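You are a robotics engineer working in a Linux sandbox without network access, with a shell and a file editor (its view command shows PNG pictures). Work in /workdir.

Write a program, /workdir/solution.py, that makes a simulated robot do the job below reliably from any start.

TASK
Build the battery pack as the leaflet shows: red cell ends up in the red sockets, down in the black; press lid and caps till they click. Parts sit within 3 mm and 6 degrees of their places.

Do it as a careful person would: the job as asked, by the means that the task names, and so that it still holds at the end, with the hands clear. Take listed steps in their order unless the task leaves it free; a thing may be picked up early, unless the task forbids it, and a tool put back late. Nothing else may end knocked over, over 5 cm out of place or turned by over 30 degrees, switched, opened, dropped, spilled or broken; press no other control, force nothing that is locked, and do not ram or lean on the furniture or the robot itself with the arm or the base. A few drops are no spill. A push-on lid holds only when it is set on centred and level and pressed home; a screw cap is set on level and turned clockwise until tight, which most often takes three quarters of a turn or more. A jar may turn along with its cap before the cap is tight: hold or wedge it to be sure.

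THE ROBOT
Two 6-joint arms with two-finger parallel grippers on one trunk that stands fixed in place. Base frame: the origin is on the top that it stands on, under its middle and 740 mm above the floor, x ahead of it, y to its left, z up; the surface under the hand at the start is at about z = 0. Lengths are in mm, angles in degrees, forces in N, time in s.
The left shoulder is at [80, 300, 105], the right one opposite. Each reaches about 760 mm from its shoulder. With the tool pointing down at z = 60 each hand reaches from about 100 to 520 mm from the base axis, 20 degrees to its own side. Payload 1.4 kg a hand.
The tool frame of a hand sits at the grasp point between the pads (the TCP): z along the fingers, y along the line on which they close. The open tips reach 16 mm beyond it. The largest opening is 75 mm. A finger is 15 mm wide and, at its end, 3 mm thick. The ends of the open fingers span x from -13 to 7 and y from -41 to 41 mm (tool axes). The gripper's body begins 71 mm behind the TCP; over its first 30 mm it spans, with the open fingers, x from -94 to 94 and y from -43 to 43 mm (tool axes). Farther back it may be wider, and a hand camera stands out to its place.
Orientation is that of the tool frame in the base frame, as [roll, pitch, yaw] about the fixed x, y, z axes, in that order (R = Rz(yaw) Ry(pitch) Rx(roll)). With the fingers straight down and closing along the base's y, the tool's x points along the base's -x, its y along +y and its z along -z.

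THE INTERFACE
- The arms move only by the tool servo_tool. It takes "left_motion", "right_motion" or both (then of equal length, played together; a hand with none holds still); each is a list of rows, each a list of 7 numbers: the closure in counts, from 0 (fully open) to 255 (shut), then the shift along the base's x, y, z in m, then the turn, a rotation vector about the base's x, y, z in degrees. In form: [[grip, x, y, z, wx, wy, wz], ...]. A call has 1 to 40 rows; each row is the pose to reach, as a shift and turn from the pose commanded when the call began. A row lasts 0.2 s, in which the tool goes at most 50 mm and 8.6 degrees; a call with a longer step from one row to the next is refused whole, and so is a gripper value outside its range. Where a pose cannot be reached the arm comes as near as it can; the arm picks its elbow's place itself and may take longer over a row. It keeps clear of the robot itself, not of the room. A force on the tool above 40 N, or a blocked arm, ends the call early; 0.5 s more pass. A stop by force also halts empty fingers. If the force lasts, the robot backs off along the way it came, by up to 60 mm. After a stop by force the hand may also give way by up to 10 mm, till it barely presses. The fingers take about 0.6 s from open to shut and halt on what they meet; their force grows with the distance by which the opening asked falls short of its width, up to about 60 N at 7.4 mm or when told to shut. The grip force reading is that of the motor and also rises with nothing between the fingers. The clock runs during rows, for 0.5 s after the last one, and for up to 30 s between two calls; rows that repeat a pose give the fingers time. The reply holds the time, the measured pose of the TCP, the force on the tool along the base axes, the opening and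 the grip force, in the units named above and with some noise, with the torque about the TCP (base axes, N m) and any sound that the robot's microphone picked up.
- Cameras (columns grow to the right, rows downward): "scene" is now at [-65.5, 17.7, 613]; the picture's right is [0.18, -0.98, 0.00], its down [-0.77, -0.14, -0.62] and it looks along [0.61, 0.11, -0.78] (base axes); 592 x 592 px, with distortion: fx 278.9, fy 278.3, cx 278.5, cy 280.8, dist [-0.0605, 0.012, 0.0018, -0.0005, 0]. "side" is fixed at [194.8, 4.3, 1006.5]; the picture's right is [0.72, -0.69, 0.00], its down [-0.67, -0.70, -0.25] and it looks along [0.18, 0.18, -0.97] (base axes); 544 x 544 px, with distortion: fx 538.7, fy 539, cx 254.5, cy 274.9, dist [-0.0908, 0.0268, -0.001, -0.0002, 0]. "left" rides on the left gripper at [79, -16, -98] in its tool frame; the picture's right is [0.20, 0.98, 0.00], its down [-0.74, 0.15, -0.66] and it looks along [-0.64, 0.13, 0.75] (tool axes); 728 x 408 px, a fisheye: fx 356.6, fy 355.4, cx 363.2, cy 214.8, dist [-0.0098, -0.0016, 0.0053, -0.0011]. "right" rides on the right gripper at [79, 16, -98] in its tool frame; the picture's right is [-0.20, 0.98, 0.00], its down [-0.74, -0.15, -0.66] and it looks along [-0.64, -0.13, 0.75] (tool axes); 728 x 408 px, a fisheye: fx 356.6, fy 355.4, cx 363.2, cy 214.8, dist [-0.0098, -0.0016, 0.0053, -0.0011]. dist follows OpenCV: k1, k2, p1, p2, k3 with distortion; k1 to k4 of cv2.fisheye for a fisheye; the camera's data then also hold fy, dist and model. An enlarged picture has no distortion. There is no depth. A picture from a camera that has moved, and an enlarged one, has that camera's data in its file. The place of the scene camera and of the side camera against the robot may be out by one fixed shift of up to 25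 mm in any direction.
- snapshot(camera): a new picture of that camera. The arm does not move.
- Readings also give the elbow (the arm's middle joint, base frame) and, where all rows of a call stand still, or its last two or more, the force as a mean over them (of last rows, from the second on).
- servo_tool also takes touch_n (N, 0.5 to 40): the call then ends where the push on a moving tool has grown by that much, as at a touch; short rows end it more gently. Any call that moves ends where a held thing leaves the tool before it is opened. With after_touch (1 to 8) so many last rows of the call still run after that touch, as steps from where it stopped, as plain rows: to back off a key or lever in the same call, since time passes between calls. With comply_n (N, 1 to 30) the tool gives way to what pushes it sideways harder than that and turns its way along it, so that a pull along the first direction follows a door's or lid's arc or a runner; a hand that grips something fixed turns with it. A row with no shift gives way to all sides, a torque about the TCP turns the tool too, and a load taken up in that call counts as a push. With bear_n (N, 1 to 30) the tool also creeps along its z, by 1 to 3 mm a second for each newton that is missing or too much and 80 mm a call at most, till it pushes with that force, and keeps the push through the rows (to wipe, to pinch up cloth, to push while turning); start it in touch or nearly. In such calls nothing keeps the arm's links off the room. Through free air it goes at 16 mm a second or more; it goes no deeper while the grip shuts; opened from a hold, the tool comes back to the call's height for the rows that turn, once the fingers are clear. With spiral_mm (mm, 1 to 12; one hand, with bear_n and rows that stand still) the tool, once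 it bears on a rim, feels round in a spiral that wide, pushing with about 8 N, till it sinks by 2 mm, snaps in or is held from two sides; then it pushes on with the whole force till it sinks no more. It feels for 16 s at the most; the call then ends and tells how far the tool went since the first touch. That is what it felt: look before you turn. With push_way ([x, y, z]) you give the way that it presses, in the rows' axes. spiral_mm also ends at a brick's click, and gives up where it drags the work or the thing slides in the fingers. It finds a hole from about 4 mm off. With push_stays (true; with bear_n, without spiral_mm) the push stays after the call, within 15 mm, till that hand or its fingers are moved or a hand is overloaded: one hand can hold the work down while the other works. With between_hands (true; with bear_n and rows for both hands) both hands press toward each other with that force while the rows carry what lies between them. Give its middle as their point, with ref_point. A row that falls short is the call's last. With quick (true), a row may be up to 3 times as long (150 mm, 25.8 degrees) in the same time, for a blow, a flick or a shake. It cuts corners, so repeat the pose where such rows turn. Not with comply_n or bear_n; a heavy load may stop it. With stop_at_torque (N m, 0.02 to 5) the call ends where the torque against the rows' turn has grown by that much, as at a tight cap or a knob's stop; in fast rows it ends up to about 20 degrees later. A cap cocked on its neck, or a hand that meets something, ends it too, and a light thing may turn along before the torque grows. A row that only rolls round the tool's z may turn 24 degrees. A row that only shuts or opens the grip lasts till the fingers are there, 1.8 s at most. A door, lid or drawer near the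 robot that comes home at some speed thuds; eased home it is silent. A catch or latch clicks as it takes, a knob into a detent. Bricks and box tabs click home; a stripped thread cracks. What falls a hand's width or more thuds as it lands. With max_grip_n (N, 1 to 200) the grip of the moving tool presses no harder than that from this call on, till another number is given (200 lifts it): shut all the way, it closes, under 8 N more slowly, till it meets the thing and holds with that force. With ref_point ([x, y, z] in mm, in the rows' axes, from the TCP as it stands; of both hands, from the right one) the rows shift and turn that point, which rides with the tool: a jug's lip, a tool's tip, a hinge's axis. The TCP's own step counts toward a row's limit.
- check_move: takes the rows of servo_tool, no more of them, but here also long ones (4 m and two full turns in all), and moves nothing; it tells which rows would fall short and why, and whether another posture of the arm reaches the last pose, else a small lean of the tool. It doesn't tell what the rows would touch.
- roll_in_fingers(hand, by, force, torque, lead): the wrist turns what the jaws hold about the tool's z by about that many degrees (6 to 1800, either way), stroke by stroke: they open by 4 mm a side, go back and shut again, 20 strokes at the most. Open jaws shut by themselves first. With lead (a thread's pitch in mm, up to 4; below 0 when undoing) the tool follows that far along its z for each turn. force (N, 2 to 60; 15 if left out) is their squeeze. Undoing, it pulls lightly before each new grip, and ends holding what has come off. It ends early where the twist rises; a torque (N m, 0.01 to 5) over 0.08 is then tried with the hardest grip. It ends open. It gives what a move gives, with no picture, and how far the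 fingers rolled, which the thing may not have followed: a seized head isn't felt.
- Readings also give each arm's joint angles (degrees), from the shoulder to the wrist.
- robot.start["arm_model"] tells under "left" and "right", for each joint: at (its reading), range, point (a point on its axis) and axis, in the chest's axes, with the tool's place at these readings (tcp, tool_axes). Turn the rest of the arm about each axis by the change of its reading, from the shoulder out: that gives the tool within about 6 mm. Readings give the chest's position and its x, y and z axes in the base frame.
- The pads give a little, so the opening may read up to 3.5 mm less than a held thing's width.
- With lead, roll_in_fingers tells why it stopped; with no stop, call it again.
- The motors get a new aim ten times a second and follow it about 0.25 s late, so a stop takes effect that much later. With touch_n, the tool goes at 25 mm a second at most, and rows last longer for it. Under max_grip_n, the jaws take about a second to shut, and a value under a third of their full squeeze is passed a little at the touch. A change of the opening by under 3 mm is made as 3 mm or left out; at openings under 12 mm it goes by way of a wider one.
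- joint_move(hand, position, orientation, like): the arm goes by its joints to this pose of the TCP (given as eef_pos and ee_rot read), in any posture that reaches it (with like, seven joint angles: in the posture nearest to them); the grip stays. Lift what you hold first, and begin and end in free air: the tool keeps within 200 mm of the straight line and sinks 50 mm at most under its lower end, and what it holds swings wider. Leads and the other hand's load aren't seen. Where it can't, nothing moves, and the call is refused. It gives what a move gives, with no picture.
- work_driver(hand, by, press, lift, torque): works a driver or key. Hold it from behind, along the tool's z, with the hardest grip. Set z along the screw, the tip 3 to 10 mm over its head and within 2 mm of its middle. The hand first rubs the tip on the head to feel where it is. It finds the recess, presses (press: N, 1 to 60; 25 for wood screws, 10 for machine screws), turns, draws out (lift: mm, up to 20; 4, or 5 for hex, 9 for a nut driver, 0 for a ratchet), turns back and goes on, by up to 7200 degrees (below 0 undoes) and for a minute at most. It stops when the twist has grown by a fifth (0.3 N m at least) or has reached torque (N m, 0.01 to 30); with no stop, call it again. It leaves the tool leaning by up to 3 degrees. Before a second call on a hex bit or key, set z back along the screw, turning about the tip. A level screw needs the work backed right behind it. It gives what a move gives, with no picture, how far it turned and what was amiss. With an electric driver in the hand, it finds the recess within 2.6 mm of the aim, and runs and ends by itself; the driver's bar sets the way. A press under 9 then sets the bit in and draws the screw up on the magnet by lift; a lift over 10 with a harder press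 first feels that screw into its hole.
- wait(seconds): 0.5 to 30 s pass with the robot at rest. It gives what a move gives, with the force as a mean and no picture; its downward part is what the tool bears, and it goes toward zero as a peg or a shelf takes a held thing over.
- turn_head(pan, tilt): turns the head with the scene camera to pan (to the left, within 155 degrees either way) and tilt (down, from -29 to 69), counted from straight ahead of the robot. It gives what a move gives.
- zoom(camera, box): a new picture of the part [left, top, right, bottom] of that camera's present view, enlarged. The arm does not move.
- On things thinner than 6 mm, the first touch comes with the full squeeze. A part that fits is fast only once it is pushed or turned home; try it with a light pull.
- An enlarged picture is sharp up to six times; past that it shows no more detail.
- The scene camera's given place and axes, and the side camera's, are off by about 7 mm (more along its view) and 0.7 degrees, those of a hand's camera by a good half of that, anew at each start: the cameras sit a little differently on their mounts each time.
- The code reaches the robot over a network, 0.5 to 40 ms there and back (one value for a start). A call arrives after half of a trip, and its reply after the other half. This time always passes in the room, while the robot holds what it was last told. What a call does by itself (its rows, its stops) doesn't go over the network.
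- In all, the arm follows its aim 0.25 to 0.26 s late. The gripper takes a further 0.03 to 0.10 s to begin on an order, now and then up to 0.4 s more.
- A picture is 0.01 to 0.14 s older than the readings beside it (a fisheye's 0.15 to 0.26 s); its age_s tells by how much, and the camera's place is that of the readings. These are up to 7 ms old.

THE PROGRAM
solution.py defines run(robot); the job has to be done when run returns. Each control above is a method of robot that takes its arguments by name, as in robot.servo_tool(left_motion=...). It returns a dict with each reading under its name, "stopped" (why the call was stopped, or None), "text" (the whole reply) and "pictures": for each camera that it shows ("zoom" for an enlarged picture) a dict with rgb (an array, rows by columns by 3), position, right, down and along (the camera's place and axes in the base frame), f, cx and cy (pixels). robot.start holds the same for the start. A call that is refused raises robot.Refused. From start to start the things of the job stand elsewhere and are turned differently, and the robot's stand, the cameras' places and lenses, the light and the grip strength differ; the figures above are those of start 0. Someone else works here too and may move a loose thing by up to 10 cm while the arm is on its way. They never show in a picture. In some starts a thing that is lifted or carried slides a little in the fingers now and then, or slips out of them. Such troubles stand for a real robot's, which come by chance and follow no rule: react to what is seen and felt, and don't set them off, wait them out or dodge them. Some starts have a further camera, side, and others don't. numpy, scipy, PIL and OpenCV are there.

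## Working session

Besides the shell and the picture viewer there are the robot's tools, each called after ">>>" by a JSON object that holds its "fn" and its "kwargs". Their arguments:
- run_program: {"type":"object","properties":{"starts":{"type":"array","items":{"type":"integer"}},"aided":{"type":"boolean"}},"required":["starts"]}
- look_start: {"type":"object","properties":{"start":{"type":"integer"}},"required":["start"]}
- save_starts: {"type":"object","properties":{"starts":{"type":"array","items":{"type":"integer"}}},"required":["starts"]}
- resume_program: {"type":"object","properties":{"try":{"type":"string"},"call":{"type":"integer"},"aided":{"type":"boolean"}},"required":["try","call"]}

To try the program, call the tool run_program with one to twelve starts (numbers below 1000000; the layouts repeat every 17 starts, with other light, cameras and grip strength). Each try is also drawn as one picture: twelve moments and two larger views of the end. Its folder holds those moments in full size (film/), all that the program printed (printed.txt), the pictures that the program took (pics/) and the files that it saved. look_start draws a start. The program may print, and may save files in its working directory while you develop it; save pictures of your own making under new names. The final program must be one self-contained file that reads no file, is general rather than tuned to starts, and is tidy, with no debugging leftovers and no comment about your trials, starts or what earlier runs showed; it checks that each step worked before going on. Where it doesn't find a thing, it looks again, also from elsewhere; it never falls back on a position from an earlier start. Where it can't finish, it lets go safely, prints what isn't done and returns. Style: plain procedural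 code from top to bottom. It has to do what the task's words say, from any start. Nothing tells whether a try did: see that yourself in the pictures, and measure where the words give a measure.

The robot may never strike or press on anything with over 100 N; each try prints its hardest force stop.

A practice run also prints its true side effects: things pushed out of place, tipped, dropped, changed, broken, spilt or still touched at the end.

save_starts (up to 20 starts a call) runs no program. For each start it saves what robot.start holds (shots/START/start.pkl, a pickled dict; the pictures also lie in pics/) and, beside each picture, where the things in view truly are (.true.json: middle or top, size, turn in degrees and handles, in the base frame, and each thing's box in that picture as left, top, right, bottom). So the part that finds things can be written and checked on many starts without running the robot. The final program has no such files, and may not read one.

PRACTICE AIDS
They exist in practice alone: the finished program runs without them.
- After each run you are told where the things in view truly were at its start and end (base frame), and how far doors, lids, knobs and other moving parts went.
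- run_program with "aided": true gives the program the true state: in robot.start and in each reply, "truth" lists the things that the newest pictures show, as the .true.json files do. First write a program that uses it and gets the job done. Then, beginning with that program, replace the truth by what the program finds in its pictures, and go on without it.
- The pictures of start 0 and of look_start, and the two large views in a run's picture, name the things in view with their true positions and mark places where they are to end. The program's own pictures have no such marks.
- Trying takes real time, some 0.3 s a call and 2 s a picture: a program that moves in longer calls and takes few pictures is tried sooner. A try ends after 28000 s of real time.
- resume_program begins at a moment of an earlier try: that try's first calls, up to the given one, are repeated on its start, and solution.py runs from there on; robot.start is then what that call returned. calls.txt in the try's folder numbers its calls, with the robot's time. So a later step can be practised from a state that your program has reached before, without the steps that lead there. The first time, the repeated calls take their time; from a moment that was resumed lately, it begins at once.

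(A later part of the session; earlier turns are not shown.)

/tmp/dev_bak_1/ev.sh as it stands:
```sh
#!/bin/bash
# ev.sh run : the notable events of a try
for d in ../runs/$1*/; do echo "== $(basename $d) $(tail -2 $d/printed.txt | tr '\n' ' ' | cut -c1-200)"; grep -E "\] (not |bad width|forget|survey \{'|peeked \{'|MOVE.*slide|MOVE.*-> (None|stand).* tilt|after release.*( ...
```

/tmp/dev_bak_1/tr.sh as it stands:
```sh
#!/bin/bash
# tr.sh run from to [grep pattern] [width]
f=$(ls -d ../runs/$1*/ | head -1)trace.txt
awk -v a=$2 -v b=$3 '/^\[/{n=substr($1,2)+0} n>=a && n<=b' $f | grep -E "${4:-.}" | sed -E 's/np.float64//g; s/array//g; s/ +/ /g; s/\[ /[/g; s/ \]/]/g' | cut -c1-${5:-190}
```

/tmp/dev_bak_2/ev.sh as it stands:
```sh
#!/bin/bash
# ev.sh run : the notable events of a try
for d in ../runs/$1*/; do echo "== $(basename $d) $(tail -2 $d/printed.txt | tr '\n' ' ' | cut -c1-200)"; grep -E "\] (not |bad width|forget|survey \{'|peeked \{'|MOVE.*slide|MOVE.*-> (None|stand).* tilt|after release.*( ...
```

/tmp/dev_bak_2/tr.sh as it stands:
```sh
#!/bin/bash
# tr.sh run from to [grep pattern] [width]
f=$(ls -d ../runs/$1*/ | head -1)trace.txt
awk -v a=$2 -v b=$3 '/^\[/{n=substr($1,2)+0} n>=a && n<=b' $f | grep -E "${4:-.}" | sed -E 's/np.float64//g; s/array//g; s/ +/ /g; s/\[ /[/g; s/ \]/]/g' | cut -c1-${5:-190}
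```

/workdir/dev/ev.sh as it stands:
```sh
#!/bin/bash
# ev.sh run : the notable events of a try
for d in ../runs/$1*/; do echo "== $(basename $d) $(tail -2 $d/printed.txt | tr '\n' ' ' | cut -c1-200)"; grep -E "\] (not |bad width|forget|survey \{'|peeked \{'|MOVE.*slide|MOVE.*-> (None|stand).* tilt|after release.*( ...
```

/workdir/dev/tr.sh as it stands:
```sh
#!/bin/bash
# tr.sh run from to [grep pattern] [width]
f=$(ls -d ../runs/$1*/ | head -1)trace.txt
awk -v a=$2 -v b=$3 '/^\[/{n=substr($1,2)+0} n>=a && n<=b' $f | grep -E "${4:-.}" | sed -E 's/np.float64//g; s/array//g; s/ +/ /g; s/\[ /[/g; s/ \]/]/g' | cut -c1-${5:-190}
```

>>> {"fn": "run_program", "kwargs": {"starts": [204,210,206,221,227,238,244,212], "aided": true}}

```text
start 204: the program ran to its end; ended at 1718 s after 1046 calls; force stops 0; side effects: none; picture: runs/028_start204/film.png
truly, at the start (base frame, mm): cell holder middle [369.0, 173.0, 48.0], turned 117.0 degrees; pack cell middle [728.0, 426.0, 33.0], turned -130.0 degrees; pack cell middle [453.0, 355.0, 33.0], turned 53.0 degrees; pack cell middle [428.0, 298.0, 33.0], turned -42.0 degrees; pack cell middle [482.0, 311.0, 33.0], turned 83.0 degrees; pack cell middle [592.0, 271.0, 38.0], turned -131.0 degrees; pack cell middle [538.0, 271.0, 38.0], turned -131.0 degrees; pack cell middle [514.0, 244.0, 38.0], turned -131.0 degrees; pack cell middle [521.0, 190.0, 38.0], turned -131.0 degrees; contact bridge middle [341.0, -115.0, 12.0], turned -4.0 degrees; contact bridge middle [158.0, 232.0, 12.0], turned 112.0 degrees; contact bridge middle [186.0, 118.0, 12.0], turned -44.0 degrees; contact bridge middle [143.0, -64.0, 12.0], turned 130.0 degrees; balancer board middle [226.0, 307.0, 7.0], turned 99.0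 degrees; pack lid middle [371.0, 442.0, 5.0], turned 72.0 degrees; red terminal cap middle [201.0, -35.0, 9.0], turned -48.0 degrees
truly, at the end (base frame, mm): cell holder middle [370.0, 178.0, 48.0], turned 118.0 degrees; pack cell middle [378.0, 201.0, 40.0], turned -114.0 degrees; pack cell middle [394.0, 171.0, 40.0], turned -19.0 degrees; pack cell middle [409.0, 141.0, 40.0], turned 154.0 degrees; pack cell middle [362.0, 231.0, 40.0], turned -19.0 degrees; pack cell middle [331.0, 215.0, 40.0], turned -101.0 degrees; pack cell middle [346.0, 184.0, 40.0], turned 167.0 degrees; pack cell middle [362.0, 155.0, 40.0], turned 137.0 degrees; pack cell middle [378.0, 125.0, 40.0], turned -154.0 degrees; contact bridge middle [362.0, 193.0, 75.0], turned 118.0 degrees; contact bridge middle [346.0, 223.0, 75.0], turned 118.0 degrees; contact bridge middle [378.0, 163.0, 75.0], turned 118.0 degrees; contact bridge middle [394.0, 133.0, 75.0], turned -62.0 degrees; balancer board middle [319.0, 274.0, 35.0], turned -62.0 degrees; pack lid middle [370.0, 178.0, 92.0], turned -62.0 degrees; red terminal cap middle [436.0, 92.0, 36.0], turned -153.0 degrees
The cell slipped in the left hand.
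The lid slipped in the left hand.
The pack is built.
calls 1046 real 2224 clock 1718.1

start 210: the program ran to its end; ended at 1285 s after 706 calls; force stops 0; side effects: none; picture: runs/028_start210/film.png
truly, at the start (base frame, mm): cell holder middle [356.0, 30.0, 48.0], turned 6.0 degrees; pack cell middle [96.0, -146.0, 33.0], turned -139.0 degrees; pack cell middle [366.0, 129.0, 33.0], turned -123.0 degrees; pack cell middle [128.0, 25.0, 33.0], turned -127.0 degrees; pack cell middle [54.0, -69.0, 33.0], turned 107.0 degrees; pack cell middle [69.0, 145.0, 38.0], turned 4.0 degrees; pack cell middle [107.0, 107.0, 38.0], turned 4.0 degrees; pack cell middle [143.0, 109.0, 38.0], turned 4.0 degrees; pack cell middle [177.0, 151.0, 38.0], turned 4.0 degrees; contact bridge middle [417.0, 197.0, 12.0], turned 61.0 degrees; contact bridge middle [643.0, 114.0, 12.0], turned 176.0 degrees; contact bridge middle [691.0, 184.0, 12.0], turned -91.0 degrees; contact bridge middle [685.0, -45.0, 12.0], turned -36.0 degrees; balancer board middle [370.0, -122.0, 7.0], turned -58.0 degrees; pack lid middle [380.0, -62.0, 5.0], turned 0.0 degrees; red terminal cap middle [625.0, 11.0, 9.0], turned 23.0 degrees
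truly, at the end (base frame, mm): cell holder middle [356.0, 30.0, 48.0], turned 6.0 degrees; pack cell middle [307.0, 6.0, 40.0], turned -174.0 degrees; pack cell middle [340.0, 10.0, 40.0], turned -86.0 degrees; pack cell middle [408.0, 17.0, 40.0], turned 178.0 degrees; pack cell middle [375.0, 13.0, 40.0], turned 41.0 degrees; pack cell middle [303.0, 42.0, 40.0], turned -71.0 degrees; pack cell middle [337.0, 45.0, 40.0], turned -72.0 degrees; pack cell middle [371.0, 49.0, 40.0], turned 19.0 degrees; pack cell middle [404.0, 53.0, 40.0], turned 56.0 degrees; contact bridge middle [406.0, 35.0, 75.0], turned 6.0 degrees; contact bridge middle [373.0, 31.0, 75.0], turned -174.0 degrees; contact bridge middle [305.0, 24.0, 75.0], turned -174.0 degrees; contact bridge middle [339.0, 27.0, 75.0], turned 6.0 degrees; balancer board middle [462.0, 41.0, 35.0], turned 6.0 degrees; pack lid middle [355.0, 30.0, 93.0], turned 6.0 degrees; red terminal cap middle [625.0, 11.0, 9.0], turned 23.0 degrees
Not done: red cap at (-107, -18).
calls 706 real 1609 clock 1252.2

start 206: the program ran to its end; ended at 1563 s after 902 calls; force stops 0; side effects: none; picture: runs/028_start206/film.png
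truly, at the start (base frame, mm): cell holder middle [357.0, 261.0, 48.0], turned 41.0 degrees; pack cell middle [687.0, 512.0, 33.0], turned -96.0 degrees; pack cell middle [511.0, 342.0, 33.0], turned -5.0 degrees; pack cell middle [421.0, 450.0, 33.0], turned 39.0 degrees; pack cell middle [341.0, 445.0, 33.0], turned 5.0 degrees; pack cell middle [763.0, 368.0, 38.0], turned -137.0 degrees; pack cell middle [709.0, 372.0, 38.0], turned -137.0 degrees; pack cell middle [683.0, 348.0, 38.0], turned -137.0 degrees; pack cell middle [684.0, 294.0, 38.0], turned -137.0 degrees; contact bridge middle [614.0, 212.0, 12.0], turned -65.0 degrees; contact bridge middle [383.0, 162.0, 12.0], turned -38.0 degrees; contact bridge middle [316.0, -134.0, 12.0], turned 95.0 degrees; contact bridge middle [208.0, 102.0, 12.0], turned 22.0 degrees; balancer board middle [494.0, 165.0, 7.0], turned -52.0 degrees; pack lid middle [231.0, 336.0, 5.0], turned 32.0 degrees; red terminal cap middle [249.0, -61.0, 9.0], turned 76.0 degrees
truly, at the end (base frame, mm): cell holder middle [358.0, 261.0, 48.0], turned 41.0 degrees; pack cell middle [357.0, 236.0, 40.0], turned -85.0 degrees; pack cell middle [382.0, 258.0, 40.0], turned 35.0 degrees; pack cell middle [307.0, 241.0, 40.0], turned -105.0 degrees; pack cell middle [408.0, 280.0, 40.0], turned -23.0 degrees; pack cell middle [331.0, 214.0, 40.0], turned -150.0 degrees; pack cell middle [333.0, 263.0, 40.0], turned 155.0 degrees; pack cell middle [359.0, 285.0, 40.0], turned -97.0 degrees; pack cell middle [385.0, 308.0, 40.0], turned -125.0 degrees; contact bridge middle [319.0, 227.0, 75.0], turned -139.0 degrees; contact bridge middle [370.0, 272.0, 75.0], turned -140.0 degrees; contact bridge middle [345.0, 250.0, 75.0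], turned 41.0 degrees; contact bridge middle [396.0, 294.0, 75.0], turned 41.0 degrees; balancer board middle [440.0, 332.0, 35.0], turned 41.0 degrees; pack lid middle [358.0, 261.0, 92.0], turned 41.0 degrees; red terminal cap middle [288.0, 177.0, 36.0], turned 131.0 degrees
The cell slipped in the left hand.
The pack is built.
calls 902 real 1943 clock 1562.5

start 221: the program ran to its end; ended at 1459 s after 926 calls; force stops 0; side effects: none; picture: runs/028_start221/film.png
truly, at the start (base frame, mm): cell holder middle [369.0, 173.0, 48.0], turned 117.0 degrees; pack cell middle [728.0, 426.0, 33.0], turned -130.0 degrees; pack cell middle [453.0, 355.0, 33.0], turned 53.0 degrees; pack cell middle [428.0, 298.0, 33.0], turned -42.0 degrees; pack cell middle [482.0, 311.0, 33.0], turned 83.0 degrees; pack cell middle [592.0, 271.0, 38.0], turned -131.0 degrees; pack cell middle [538.0, 271.0, 38.0], turned -131.0 degrees; pack cell middle [514.0, 244.0, 38.0], turned -131.0 degrees; pack cell middle [521.0, 190.0, 38.0], turned -131.0 degrees; contact bridge middle [341.0, -115.0, 12.0], turned -4.0 degrees; contact bridge middle [158.0, 232.0, 12.0], turned 112.0 degrees; contact bridge middle [186.0, 118.0, 12.0], turned -44.0 degrees; contact bridge middle [143.0, -64.0, 12.0], turned 130.0 degrees; balancer board middle [226.0, 307.0, 7.0], turned 99.0 degrees; pack lid middle [371.0, 442.0, 5.0], turned 72.0 degrees; red terminal cap middle [201.0, -35.0, 9.0], turned -48.0 degrees
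truly, at the end (base frame, mm): cell holder middle [369.0, 173.0, 48.0], turned 117.0 degrees; pack cell middle [363.0, 226.0, 40.0], turned -93.0 degrees; pack cell middle [393.0, 165.0, 40.0], turned -24.0 degrees; pack cell middle [408.0, 135.0, 40.0], turned -65.0 degrees; pack cell middle [378.0, 196.0, 40.0], turned 17.0 degrees; pack cell middle [330.0, 210.0, 40.0], turned -107.0 degrees; pack cell middle [345.0, 180.0, 40.0], turned -168.0 degrees; pack cell middle [361.0, 150.0, 40.0], turned 136.0 degrees; pack cell middle [376.0, 119.0, 40.0], turned -158.0 degrees; contact bridge middle [361.0, 188.0, 75.0], turned 117.0 degrees; contact bridge middle [346.0, 218.0, 75.0], turned 116.0 degrees; contact bridge middle [377.0, 157.0, 75.0], turned 116.0 degrees; contact bridge middle [392.0, 127.0, 75.0], turned -64.0 degrees; balancer board middle [320.0, 270.0, 35.0], turned -63.0 degrees; pack lid middle [369.0, 173.0, 92.0], turned -63.0 degrees; red terminal cap middle [433.0, 85.0, 36.0], turned 162.0 degrees
The pack is built.
calls 926 real 1867 clock 1458.7

start 227: the program ran to its end; ended at 1664 s after 934 calls; force stops 0; side effects: none; picture: runs/028_start227/film.png
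truly, at the start (base frame, mm): cell holder middle [356.0, 30.0, 48.0], turned 6.0 degrees; pack cell middle [96.0, -146.0, 33.0], turned -139.0 degrees; pack cell middle [366.0, 129.0, 33.0], turned -123.0 degrees; pack cell middle [128.0, 25.0, 33.0], turned -127.0 degrees; pack cell middle [54.0, -69.0, 33.0], turned 107.0 degrees; pack cell middle [69.0, 145.0, 38.0], turned 4.0 degrees; pack cell middle [107.0, 107.0, 38.0], turned 4.0 degrees; pack cell middle [143.0, 109.0, 38.0], turned 4.0 degrees; pack cell middle [177.0, 151.0, 38.0], turned 4.0 degrees; contact bridge middle [417.0, 197.0, 12.0], turned 61.0 degrees; contact bridge middle [643.0, 114.0, 12.0], turned 176.0 degrees; contact bridge middle [691.0, 184.0, 12.0], turned -91.0 degrees; contact bridge middle [685.0, -45.0, 12.0], turned -36.0 degrees; balancer board middle [370.0, -122.0, 7.0], turned -58.0 degrees; pack lid middle [380.0, -62.0, 5.0], turned 0.0 degrees; red terminal cap middle [625.0, 11.0, 9.0], turned 23.0 degrees
truly, at the end (base frame, mm): cell holder middle [356.0, 29.0, 48.0], turned 6.0 degrees; pack cell middle [307.0, 6.0, 40.0], turned 179.0 degrees; pack cell middle [341.0, 10.0, 40.0], turned -84.0 degrees; pack cell middle [409.0, 17.0, 40.0], turned 179.0 degrees; pack cell middle [375.0, 13.0, 40.0], turned 4.0 degrees; pack cell middle [303.0, 42.0, 40.0], turned -60.0 degrees; pack cell middle [337.0, 46.0, 40.0], turned -69.0 degrees; pack cell middle [371.0, 49.0, 40.0], turned 36.0 degrees; pack cell middle [405.0, 52.0, 40.0], turned 67.0 degrees; contact bridge middle [407.0, 35.0, 75.0], turned 6.0 degrees; contact bridge middle [373.0, 31.0, 75.0], turned -174.0 degrees; contact bridge middle [339.0, 27.0, 75.0], turned 6.0 degrees; contact bridge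 middle [305.0, 24.0, 75.0], turned 6.0 degrees; balancer board middle [464.0, 41.0, 35.0], turned 6.0 degrees; pack lid middle [356.0, 29.0, 92.0], turned 6.0 degrees; red terminal cap middle [251.0, 0.0, 36.0], turned 82.0 degrees
The pack is built.
calls 934 real 2104 clock 1664.3

start 238: the program ran to its end; ended at 1165 s after 712 calls; force stops 0; side effects: none; picture: runs/028_start238/film.png
truly, at the start (base frame, mm): cell holder middle [369.0, 173.0, 48.0], turned 117.0 degrees; pack cell middle [728.0, 426.0, 33.0], turned -130.0 degrees; pack cell middle [453.0, 355.0, 33.0], turned 53.0 degrees; pack cell middle [428.0, 298.0, 33.0], turned -42.0 degrees; pack cell middle [482.0, 311.0, 33.0], turned 83.0 degrees; pack cell middle [592.0, 271.0, 38.0], turned -131.0 degrees; pack cell middle [538.0, 271.0, 38.0], turned -131.0 degrees; pack cell middle [514.0, 244.0, 38.0], turned -131.0 degrees; pack cell middle [521.0, 190.0, 38.0], turned -131.0 degrees; contact bridge middle [341.0, -115.0, 12.0], turned -4.0 degrees; contact bridge middle [158.0, 232.0, 12.0], turned 112.0 degrees; contact bridge middle [186.0, 118.0, 12.0], turned -44.0 degrees; contact bridge middle [143.0, -64.0, 12.0], turned 130.0 degrees; balancer board middle [226.0, 307.0, 7.0], turned 99.0 degrees; pack lid middle [371.0, 442.0, 5.0], turned 72.0 degrees; red terminal cap middle [201.0, -35.0, 9.0], turned -48.0 degrees
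truly, at the end (base frame, mm): cell holder middle [369.0, 173.0, 48.0], turned 117.0 degrees; pack cell middle [362.0, 226.0, 40.0], turned -93.0 degrees; pack cell middle [393.0, 165.0, 40.0], turned -23.0 degrees; pack cell middle [408.0, 135.0, 40.0], turned -65.0 degrees; pack cell middle [377.0, 196.0, 40.0], turned 15.0 degrees; pack cell middle [330.0, 210.0, 40.0], turned -107.0 degrees; pack cell middle [345.0, 180.0, 40.0], turned 176.0 degrees; pack cell middle [360.0, 149.0, 40.0], turned 133.0 degrees; pack cell middle [376.0, 119.0, 40.0], turned -155.0 degrees; contact bridge middle [346.0, 218.0, 75.0], turned 117.0 degrees; contact bridge middle [361.0, 188.0, 75.0], turned 116.0 degrees; contact bridge middle [377.0, 157.0, 75.0], turned 116.0 degrees; contact bridge middle [392.0, 127.0, 75.0], turned -63.0 degrees; balancer board middle [320.0, 269.0, 35.0], turned -63.0 degrees; pack lid middle [369.0, 173.0, 92.0], turned -64.0 degrees; red terminal cap middle [433.0, 85.0, 36.0], turned 162.0 degrees
The pack is built.
calls 712 real 1474 clock 1165.0

start 244: the program ran to its end; ended at 1455 s after 828 calls; force stops 0; side effects: none; picture: runs/028_start244/film.png
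truly, at the start (base frame, mm): cell holder middle [356.0, 30.0, 48.0], turned 6.0 degrees; pack cell middle [96.0, -146.0, 33.0], turned -139.0 degrees; pack cell middle [366.0, 129.0, 33.0], turned -123.0 degrees; pack cell middle [128.0, 25.0, 33.0], turned -127.0 degrees; pack cell middle [54.0, -69.0, 33.0], turned 107.0 degrees; pack cell middle [69.0, 145.0, 38.0], turned 4.0 degrees; pack cell middle [107.0, 107.0, 38.0], turned 4.0 degrees; pack cell middle [143.0, 109.0, 38.0], turned 4.0 degrees; pack cell middle [177.0, 151.0, 38.0], turned 4.0 degrees; contact bridge middle [417.0, 197.0, 12.0], turned 61.0 degrees; contact bridge middle [643.0, 114.0, 12.0], turned 176.0 degrees; contact bridge middle [691.0, 184.0, 12.0], turned -91.0 degrees; contact bridge middle [685.0, -45.0, 12.0], turned -36.0 degrees; balancer board middle [370.0, -122.0, 7.0], turned -58.0 degrees; pack lid middle [380.0, -62.0, 5.0], turned 0.0 degrees; red terminal cap middle [625.0, 11.0, 9.0], turned 23.0 degrees
truly, at the end (base frame, mm): cell holder middle [356.0, 30.0, 48.0], turned 6.0 degrees; pack cell middle [307.0, 6.0, 40.0], turned -177.0 degrees; pack cell middle [341.0, 10.0, 40.0], turned -86.0 degrees; pack cell middle [409.0, 17.0, 40.0], turned -180.0 degrees; pack cell middle [375.0, 13.0, 40.0], turned 35.0 degrees; pack cell middle [303.0, 42.0, 40.0], turned -71.0 degrees; pack cell middle [337.0, 46.0, 40.0], turned -71.0 degrees; pack cell middle [371.0, 49.0, 40.0], turned 6.0 degrees; pack cell middle [405.0, 53.0, 40.0], turned 2.0 degrees; contact bridge middle [407.0, 36.0, 75.0], turned 6.0 degrees; contact bridge middle [372.0, 31.0, 75.0], turned -174.0 degrees; contact bridge middle [305.0, 24.0, 75.0], turned -174.0 degrees; contact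 bridge middle [339.0, 28.0, 75.0], turned 6.0 degrees; balancer board middle [463.0, 41.0, 35.0], turned 6.0 degrees; pack lid middle [356.0, 30.0, 92.0], turned 6.0 degrees; red terminal cap middle [251.0, 0.0, 36.0], turned 81.0 degrees
The pack is built.
calls 828 real 1775 clock 1454.8

start 212: the program ran to its end; ended at 1454 s after 866 calls; force stops 0; side effects: none; picture: runs/028_start212/film.png
truly, at the start (base frame, mm): cell holder middle [377.0, 221.0, 48.0], turned -142.0 degrees; pack cell middle [562.0, 189.0, 33.0], turned 59.0 degrees; pack cell middle [654.0, 480.0, 33.0], turned -162.0 degrees; pack cell middle [569.0, 507.0, 33.0], turned -79.0 degrees; pack cell middle [481.0, 204.0, 33.0], turned 81.0 degrees; pack cell middle [587.0, 404.0, 38.0], turned -132.0 degrees; pack cell middle [533.0, 403.0, 38.0], turned -132.0 degrees; pack cell middle [509.0, 377.0, 38.0], turned -132.0 degrees; pack cell middle [515.0, 323.0, 38.0], turned -132.0 degrees; contact bridge middle [244.0, 111.0, 12.0], turned -154.0 degrees; contact bridge middle [2.0, -113.0, 12.0], turned -155.0 degrees; contact bridge middle [352.0, -223.0, 12.0], turned -79.0 degrees; contact bridge middle [270.0, -100.0, 12.0], turned 43.0 degrees; balancer board middle [410.0, 66.0, 7.0], turned -164.0 degrees; pack lid middle [205.0, 305.0, 5.0], turned 49.0 degrees; red terminal cap middle [477.0, 136.0, 9.0], turned -162.0 degrees
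truly, at the end (base frame, mm): cell holder middle [377.0, 221.0, 48.0], turned -142.0 degrees; pack cell middle [380.0, 246.0, 40.0], turned 90.0 degrees; pack cell middle [326.0, 204.0, 40.0], turned 180.0 degrees; pack cell middle [353.0, 225.0, 40.0], turned -55.0 degrees; pack cell middle [407.0, 267.0, 40.0], turned 121.0 degrees; pack cell middle [348.0, 176.0, 40.0], turned -114.0 degrees; pack cell middle [375.0, 197.0, 40.0], turned -112.0 degrees; pack cell middle [402.0, 217.0, 40.0], turned -123.0 degrees; pack cell middle [429.0, 238.0, 40.0], turned -95.0 degrees; contact bridge middle [417.0, 252.0, 75.0], turned -142.0 degrees; contact bridge middle [364.0, 211.0, 75.0], turned 39.0 degrees; contact bridge middle [337.0, 190.0, 75.0], turned 38.0 degrees; contact bridge middle [391.0, 232.0, 75.0], turned 38.0 degrees; balancer board middle [293.0, 155.0, 35.0], turned 38.0 degrees; pack lid middle [377.0, 221.0, 92.0], turned 38.0 degrees; red terminal cap middle [451.0, 301.0, 36.0], turned 24.0 degrees
The cell slipped in the left hand.
The cell slipped in the left hand.
The cell slipped in the left hand.
The cell slipped in the left hand.
The pack is built.
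calls 866 real 1786 clock 1454.0
```

```bash
cd /workdir/dev; for s in 210 204 206 212 221 227 244; do ./ev.sh 028_start$s 130 | uniq -f1 -c | cut -c6-; done
```

```text
 1 == 028_start210 Not done: red cap at (-107, -18). calls 706 real 1609 clock 1252.2 
 1 [434] MOVE right bridge 4 None [698 -50 0] slide [-138 -80. 0.] tilt 52
 1 [462] forget bridge 4 [698 -50 0]
 1 [504] MOVE right board None [367 -100 6] -> stand [584 129 5] tilt 26 65
 1 [697] pressing 28 [-0 2 17] [-2 0 -3] 1
 1 == 028_start204 The pack is built. calls 1046 real 2224 clock 1718.1 
 1 [265] not ready high cell 7
 1 [267] forget cell 7 [496 323 82]
 1 [307] MOVE left cell 7 None [536 387 8] -> None [300. 540. 9] tilt 10 10
 1 [345] NSW cell 7 True True 0 0
 1 [590] not ready high lid
 1 [592] forget lid [412 444 111]
 1 [641] pressing 20 [-2 0 12] [-1 0 -1] 1
 1 [647] MOVE right red_cap None [201 -30 8] -> None [165 -15 9] tilt 5 5
 1 [698] not ready high red_cap
 1 [761] after release red_cap None 0
 1 [783] pressing 36 [-1 -1 21] [-4 -5 -11] 1
 1 [786] MOVE right black_cap None [382 -160 8] -> None [165 -15 9] tilt 0 0
 1 [953] not placed black_cap
 1 [1018] after release black_cap None 0
 1 [1040] pressing 20 [2 0 14] [-1 -4 -4] 1
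 1 == 028_start206 The pack is built. calls 902 real 1943 clock 1562.5 
 1 [145] MOVE left cell 5 None [431 450 32] -> None [240. 15. 9] tilt 60 30
 2 [330] after release cell 7 None 0
 1 [333] MOVE left cell 3 None [773 365 36] -> None [135. -105. 9] tilt 70 20
 1 [350] forget cell 3 [773 367 63]
 1 [356] MOVE left cell 3 None [771 365 37] -> None [135. -105. 9] tilt 70 20
 3 [514] not ready high bridge 4
 1 [607] MOVE left board None [484 185 6] -> None [113 -42. 7.] tilt 15 15
 1 [641] MOVE right board None [113 -41 6] -> stand [403 68 5] tilt 30 60
 1 [776] pressing 45 [-0 -0 24] [-3 0 -7] 1
 1 [835] pressing 36 [-1 -2 22.] [-1 -6 -11] 1
 1 [895] pressing 36 [-0 0 21] [-1 -0 -3] 1
 1 == 028_start212 The pack is built. calls 866 real 1786 clock 1454.0 
 1 [114] forget cell 2 [537 404 67]
 1 [134] forget cell 2 [537 403 67]
 1 [152] forget cell 2 [537 403 66]
 1 [353] not ready high cell 4
 1 [355] forget cell 4 [632 451 124]
 1 [359] MOVE left cell 4 None [664 410 9] slide [-62 108 0.] tilt 45
 1 [376] forget cell 4 [663 410 9]
 1 [380] MOVE left cell 4 None [601 515 9] -> None [390. 525. 9] tilt 40 40
 1 [684] pressing 20 [-0 0. 15] [-0 -0 -2] 1
 1 [690] MOVE left red_cap None [477 136 8] -> None [359 435 9] tilt 4 5
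 1 [770] pressing 20 [1 1. 14] [-1 1 -3] 1
 1 [773] MOVE left black_cap None [174 5 8] -> None [162 -17 13] tilt 32 40
 1 [855] pressing 20 [-0 -0 14] [-0 1 -2] 1
 1 == 028_start221 The pack is built. calls 926 real 1867 clock 1458.7 
 1 [556] pressing 20 [0 -2 15] [0 -0 -2] 1
 1 [562] MOVE right red_cap None [199 -34 8] -> None [224 -74 9] tilt 5 5
 6 [617] not placed red_cap
 2 [752] not ready high red_cap
 1 [764] not placed red_cap
 1 [833] pressing 36 [1 2 24.] [-2 -3 -11] 1
 1 [836] MOVE right black_cap None [380 -168 8] -> None [165 -15 9] tilt 0 0
 1 [920] pressing 28 [1 0 17] [-3 -4 -6] 1
 1 == 028_start227 The pack is built. calls 934 real 2104 clock 1664.3 
 1 [111] forget cell 5 [74 126 38]
 1 [495] not placed bridge 3
 1 [550] MOVE right bridge 4 None [696 -53 0] slide [-138 -80. 0.] tilt 52
 1 [566] forget bridge 4 [696 -53 0]
 1 [567] MOVE right bridge 4 None [689 -57 0] slide [-138 -80. 0.] tilt 45
 1 [595] forget bridge 4 [688 -57 0]
 1 [633] MOVE right board None [365 -101 7] -> stand [584 126 5] tilt 25 65
 1 [721] NSW lid True True 52 0
 1 [766] pressing 20 [-0 -1 14] [-0 -1 -3] 1
 1 [772] MOVE right red_cap None [637 3 8] slide [-138 -80. 0.] tilt 45
 1 [790] forget red_cap [637 3 8]
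 1 [791] MOVE right red_cap None [497 -75 9] -> None [389 -329 9] tilt 5 5
 1 [866] pressing 28 [-0 -0 17] [-1 -2 -4] 1
 2 [903] after release black_cap None 0
 1 [928] pressing 28 [-1. -0 20] [-2 0 -3] 1
 1 == 028_start244 The pack is built. calls 828 real 1775 clock 1454.8 
 1 [62] after release cell None 0
 1 [426] MOVE right bridge 4 None [697 -58 0] slide [-138 -80. 0.] tilt 52
 1 [453] forget bridge 4 [697 -58 0]
 1 [496] MOVE right board None [366 -104 7] -> stand [586 122 5] tilt 26 65
 1 [627] pressing 20 [2 0 14] [-0 -2 -3] 1
 1 [633] MOVE right red_cap None [638 -0 8] slide [-138 -80. 0.] tilt 45
 1 [650] forget red_cap [638 -0 8]
 1 [651] MOVE right red_cap None [496 -78 9] -> None [389 -285 9] tilt 5 5
 1 [744] pressing 45 [3 2 23] [-4 -4 -10] 1
 2 [799] after release black_cap None 0
 1 [822] pressing 20 [-0 -0 15] [-2 -0 -2] 1
```

```bash
cd /workdir/dev; ./tr.sh 028_start210 560 706 'MOVE|plan |survey|peeked|adopt|forget|guess|inspected|checked' 170 | tail -40; echo; ./tr.sh 028_start210 0 706 'red_cap' 170 | head -30
```

```text
[585] checked {'holder': True, 'lid': True, 'bridge 2': True, 'bridge 4': True, 'board': True}
[585] plan lid rounds 202 moves 1 cost 2.5 [1.2, 1.4]
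[585] MOVE right lid None [391.9 -63.58 -0.3] -> lid at (0, 0) [368.44 28.35 86.87] tilt 20 20 grasp [-3.42 0. 19.9]
[597] plan lid rounds 321 moves 1 cost 1.4 [0.0, 1.4]
[597] MOVE right lid right [390.87 -65.22 8.88] -> lid at (0, 0) [368.45 28.29 86.87] tilt 20 20 grasp [-2.84 -0. 19.5]
[614] MOVE press lid
[638] checked {'holder': True, 'lid': True, 'bridge 2': True, 'bridge 4': True}
[638] plan black_cap rounds 409 moves 1 cost 9.9 [4.3, 5.6]
[638] MOVE right black_cap None [486.39 -213.19 8.94] -> black cap at (-107, 18) [260.19 35.89 36.87] tilt 30 60 grasp [-10.83 0. 9.25]
[653] plan black_cap rounds 577 moves 1 cost 5.4 [0.0, 5.4]
[653] MOVE right black_cap right [486.55 -213.65 21.44] -> black cap at (-107, 18) [260.11 35.76 36.89] tilt 30 60 grasp [-11.81 0. 11.45]
[677] MOVE press black_cap
[703] survey {}
[703] peeked {}
[704] survey {}
[704] peeked {}
[705] survey {}
[705] peeked {}
[706] survey {}
[706] peeked {}

[7] guess red_cap [-147.61 -375.71 10.07] area [215.72 135.06 133.22 130.25] edges [0. 0.01 0.01 0.] colour [0.62 0.59 0.57 0.56] shown [1. 1. 1. 1.]
[7] guess red_cap [-163.08 -373.82 9.43] area [213.57 210.42 201.23 136.5] edges [0. 0. 0. 0.01] colour [0.58 0.56 0.57 0.56] shown [1. 1. 1. 1.]
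[7] guess red_cap [-161.66 -367.51 9.77] area [133.47 132.96 128.8] edges [0.01 0. 0.] colour [0.56 0.52 0.57] shown [1. 1. 1.]
[7] guess red_cap [-151.92 -356.47 9.65] area [113.9] edges [0.03] colour [0.46] shown [1.]
[8] guess red_cap [620.63 29.96 8.57] area [338.52 328.52 311.43 269.92] edges [0.58 0.73 0.62 0.74] colour [0.91 0.91 0.92 0.92] shown [1. 1. 1. 1.]
[8] adopt red_cap [620.64 29.94 9.04] 0.85 53 None
[16] sight red_cap share 0.85 count 54 surprise 1 spread 10.1 [7.24 8.09 2.95 0.25 -0.32 -0.]
[16] capsense red_cap 0.25 0.25
[365] sight red_cap share 0.86 count 44 surprise 6 spread 2.1 [1.74 2.27 3.09 -0.15 -1.04 -0.]
[365] capsense red_cap 0.45 0.63
[367] sight red_cap share 0.84 count 43 surprise 4 spread 1.9 [0.76 1.19 2.1 -0.41 -1.32 0.]
[367] capsense red_cap 0.45 0.89
[369] sight red_cap share 0.80 count 46 surprise 7 spread 1.8 [0.44 1.43 1.93 0.21 -1.67 -0.]
[369] capsense red_cap 0.45 1.07
[439] sight red_cap share 0.93 count 57 surprise 4 spread 1.7 [2.47 0.81 0.37 0.57 -0.37 -0.]
[439] capsense red_cap 0.2 0.95
[441] sight red_cap share 0.92 count 56 surprise 3 spread 1.4 [2.04 0.92 0.49 0.28 -0.31 -0.]
[441] capsense red_cap 0.07 0.74
[443] sight red_cap share 0.94 count 56 surprise 6 spread 1.3 [2.06 0.89 0.87 0.43 -0. -0.]
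[443] capsense red_cap 0.16 0.68
[467] sight red_cap share 0.98 count 30 surprise 2 spread 4.1 [2.03 4.63 -3.45 -0.04 -0.29 -0.]
[467] capsense red_cap 0.35 0.83
[469] sight red_cap share 0.88 count 26 surprise 3 spread 4.1 [1.29 4.22 -3.59 -0.01 -0.48 -0.]
[469] capsense red_cap 0.31 0.89
[471] sight red_cap share 0.98 count 20 surprise 2 spread 3.8 [1.25 3.94 -2.88 0.18 -0.6 0.]
[471] capsense red_cap 0.13 0.76
[522] sight red_cap share 0.90 count 36 surprise 5 spread 3.2 [0.88 1.24 3.55 0.27 -0.84 0.]
[522] capsense red_cap 0.45 0.98
[527] sight red_cap share 0.92 count 33 surprise 3 spread 3.1 [0.93 2.36 4.45 0.12 -0.24 -0.]
[527] capsense red_cap 0.45 1.14
```

```bash
cd /workdir/dev; ./tr.sh 028_start212 96 170 'drive|MOVE|TRUTH|forget' 190 | grep -vE 'rows 3 ' | head -60
```

```text
[96] drive left rows 1 off [-0. 0.03 -0.03] [0.16 -0.17 0.56] F [-4.5 1.7 -3.] w 17.0 
[97] drive left rows 5 off [-0. 0.03 -0.03] [0.06 -0.17 0.66] F [-0.6 1.2 -0.2] w 24.0 {'max_grip_n': 30.0} 
[98] drive left rows 6 off [-0.25 -0.32 -0.25] [0.93 -0.23 -0.98] F [-1.2 1.3 -1.3] w 24.0 
 TRUTH cell 8 err [0.5 1.5 -0.2] true [402.0, 217.0, 40.0] tilt 180
[99] MOVE left cell 2 None [536.36 403.74 37.24] -> cell at (17, 18) [376.4 195.38 39.57] tilt 30 30 grasp [5. 0. -31.66]
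[100] drive left rows 5 off [-0.25 -0.32 -0.25] [1.03 0.57 -0.78] F [-0.4 0.1 -2.] w 28.2 {'max_grip_n': 30.0} 
[102] drive left rows 32 off [-0.21 -0.24 -0.12] [0.52 0.91 0.43] F [-4.9 -1.5 -1.5] w 28.2 
 TRUTH cell 2 err [1.7 1.8 -0.7] true [533.0, 403.0, 38.0] tilt 180
[110] drive left rows 6 off [0.02 0.03 0.13] [-0.11 0.21 1.52] F [-3.6 0.6 0.1] w 28.2 {'touch_n': 20.0} 
[111] drive left rows 8 off [0.12 -0.07 0.08] [0.79 0.31 1.92] F [2.8 0.4 2.8] w 17.3 {'max_grip_n': 30.0} 
[112] drive left rows 6 off [-0.01 0.1 0.2] [0.43 0.86 0.09] F [-1.3 -0.9 -1.] w 0.0 stopped in row 6 (left hand): the held thing left the tool; the commanded pose is now the measured one 
[113] drive left rows 4 off [0. -0. 0.] [0. 0. 0.] F [-1.9 -0.3 -1.7] w 0.0 
[114] drive left rows 6 off [0. -0. 0.] [0.1 0. 0.] F [-1.7 -0.6 -0.2] w 0.0 
[114] forget cell 2 [537.08 404.31 67.05]
[116] drive left rows 26 off [0.09 0.1 -0.05] [0.21 -1.17 0.54] F [0.9 -0.1 0.5] w 0.0 
 TRUTH 
 TRUTH 
[118] MOVE left cell 2 None [536.21 403.19 37.91] -> cell at (17, 18) [376.3 195.43 39.57] tilt 30 30 grasp [5. 0. -31.66]
[119] drive left rows 5 off [0.06 0.22 -0.08] [-0.49 -1.77 -0.06] F [0.2 0.4 2.4] w 28.2 {'max_grip_n': 30.0} 
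[120] drive left rows 24 off [-0.07 0.11 0.03] [-1.06 1.68 0.02] F [1.1 1.7 1.8] w 28.2 
 TRUTH cell 2 err [1.7 1.6 -0.4] true [534.0, 403.0, 38.0] tilt 180
[130] drive left rows 6 off [0.09 0.02 0.16] [-1.75 -0.08 0.76] F [-3.4 -0.9 -0.8] w 28.2 {'touch_n': 20.0} 
[131] drive left rows 8 off [0.09 -0.08 0.16] [-0.35 0.02 0.96] F [3.6 0. 2.3] w 17.0 {'max_grip_n': 30.0} 
[132] drive left rows 6 off [-0. 0. -0.1] [0.39 -0.16 0.39] F [-0.8 -1.2 -0.7] w 0.0 stopped in row 6 (left hand): the held thing left the tool; the commanded pose is now the measured one 
[133] drive left rows 4 off [0. -0. 0.] [0. 0. 0.1] F [0.2 -0.3 0.3] w 0.0 
[134] drive left rows 6 off [0. -0. 0.] [0. 0. 0.1] F [-0.7 0.2 -0.2] w 0.0 
[134] forget cell 2 [537.95 403.33 67.73]
[136] drive left rows 26 off [0.27 -0.14 -0.03] [0.11 -0.17 1.14] F [0.5 -0.9 2.5] w 0.0 
 TRUTH 
 TRUTH 
[138] MOVE left cell 2 None [535.4 402.95 37.99] -> cell at (17, 18) [376.36 195.31 39.57] tilt 30 30 grasp [5. 0. -31.66]
[139] drive left rows 5 off [0.32 -0.09 0.05] [0.11 -0.17 1.04] F [0.8 -0.8 0.6] w 28.2 {'max_grip_n': 30.0} 
[140] drive left rows 24 off [-0.08 0.13 0.2] [-0.47 -1.23 0.18] F [-3.3 -0.6 -0.4] w 28.2 
 TRUTH cell 2 err [1.1 1.5 -0.4] true [534.0, 403.0, 38.0] tilt 180
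[148] drive left rows 6 off [-0.08 0.05 -0.15] [-0.5 -0.73 0.64] F [-3.3 0.2 -1.] w 28.2 {'touch_n': 20.0} 
[149] drive left rows 8 off [-0.07 -0.05 -0.15] [0.9 -0.73 0.54] F [2.3 1.2 2.5] w 17.0 {'max_grip_n': 30.0} 
[150] drive left rows 6 off [-0.01 0.1 -0.] [0.39 0.04 -0.41] F [-0.3 0.1 -0.5] w 0.0 stopped in row 6 (left hand): the held thing left the tool; the commanded pose is now the measured one 
[151] drive left rows 4 off [0. 0. -0.] [-0.1 0.1 0.] F [-1.4 1.1 0.8] w 0.0 
[152] drive left rows 6 off [0. 0. -0.] [-0.1 0.1 0.1] F [0.3 0.2 0.6] w 0.0 
[152] forget cell 2 [537.27 403.63 66.9]
[154] drive left rows 26 off [0.03 -0.12 0.03] [1.31 0.13 0.94] F [0.7 0.1 -0.9] w 0.0 
 TRUTH 
 TRUTH 
[156] MOVE left cell 2 None [535.04 402.79 38.04] -> cell at (17, 18) [376.42 195.27 39.57] tilt 30 30 grasp [5. 0. -31.66]
[157] drive left rows 5 off [0.11 -0.18 0.03] [0.31 0.43 1.34] F [1.3 -0.3 0.7] w 28.2 {'max_grip_n': 30.0} 
[158] drive left rows 24 off [0.23 -0.15 0.17] [-1.39 -0.07 0.96] F [-3.4 -0.5 -1.9] w 28.2 
 TRUTH cell 2 err [1.7 1.5 -0.3] true [533.0, 403.0, 38.0] tilt 180
[168] drive left rows 6 off [-0.1 -0.02 0.11] [0.86 0.72 -1.03] F [-4. -0.8 -0.9] w 28.2 {'touch_n': 20.0} 
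[169] drive left rows 8 off [-0.19 -0.03 0.06] [0.76 1.02 -0.93] F [-0.7 -1.7 -1.3] w 17.0 {'max_grip_n': 30.0} 
[170] drive left rows 5 off [-0.02 0.2 0.] [0.18 -0.15 -1.11] F [-1.1 -0.4 -1.6] w 17.0 
[170] MOVE left cell 2 left [536.68 403.89 66.42] -> cell at (17, 18) [376.57 195.16 39.57] tilt 31 30 grasp [4.15 -0. -30.71]
```

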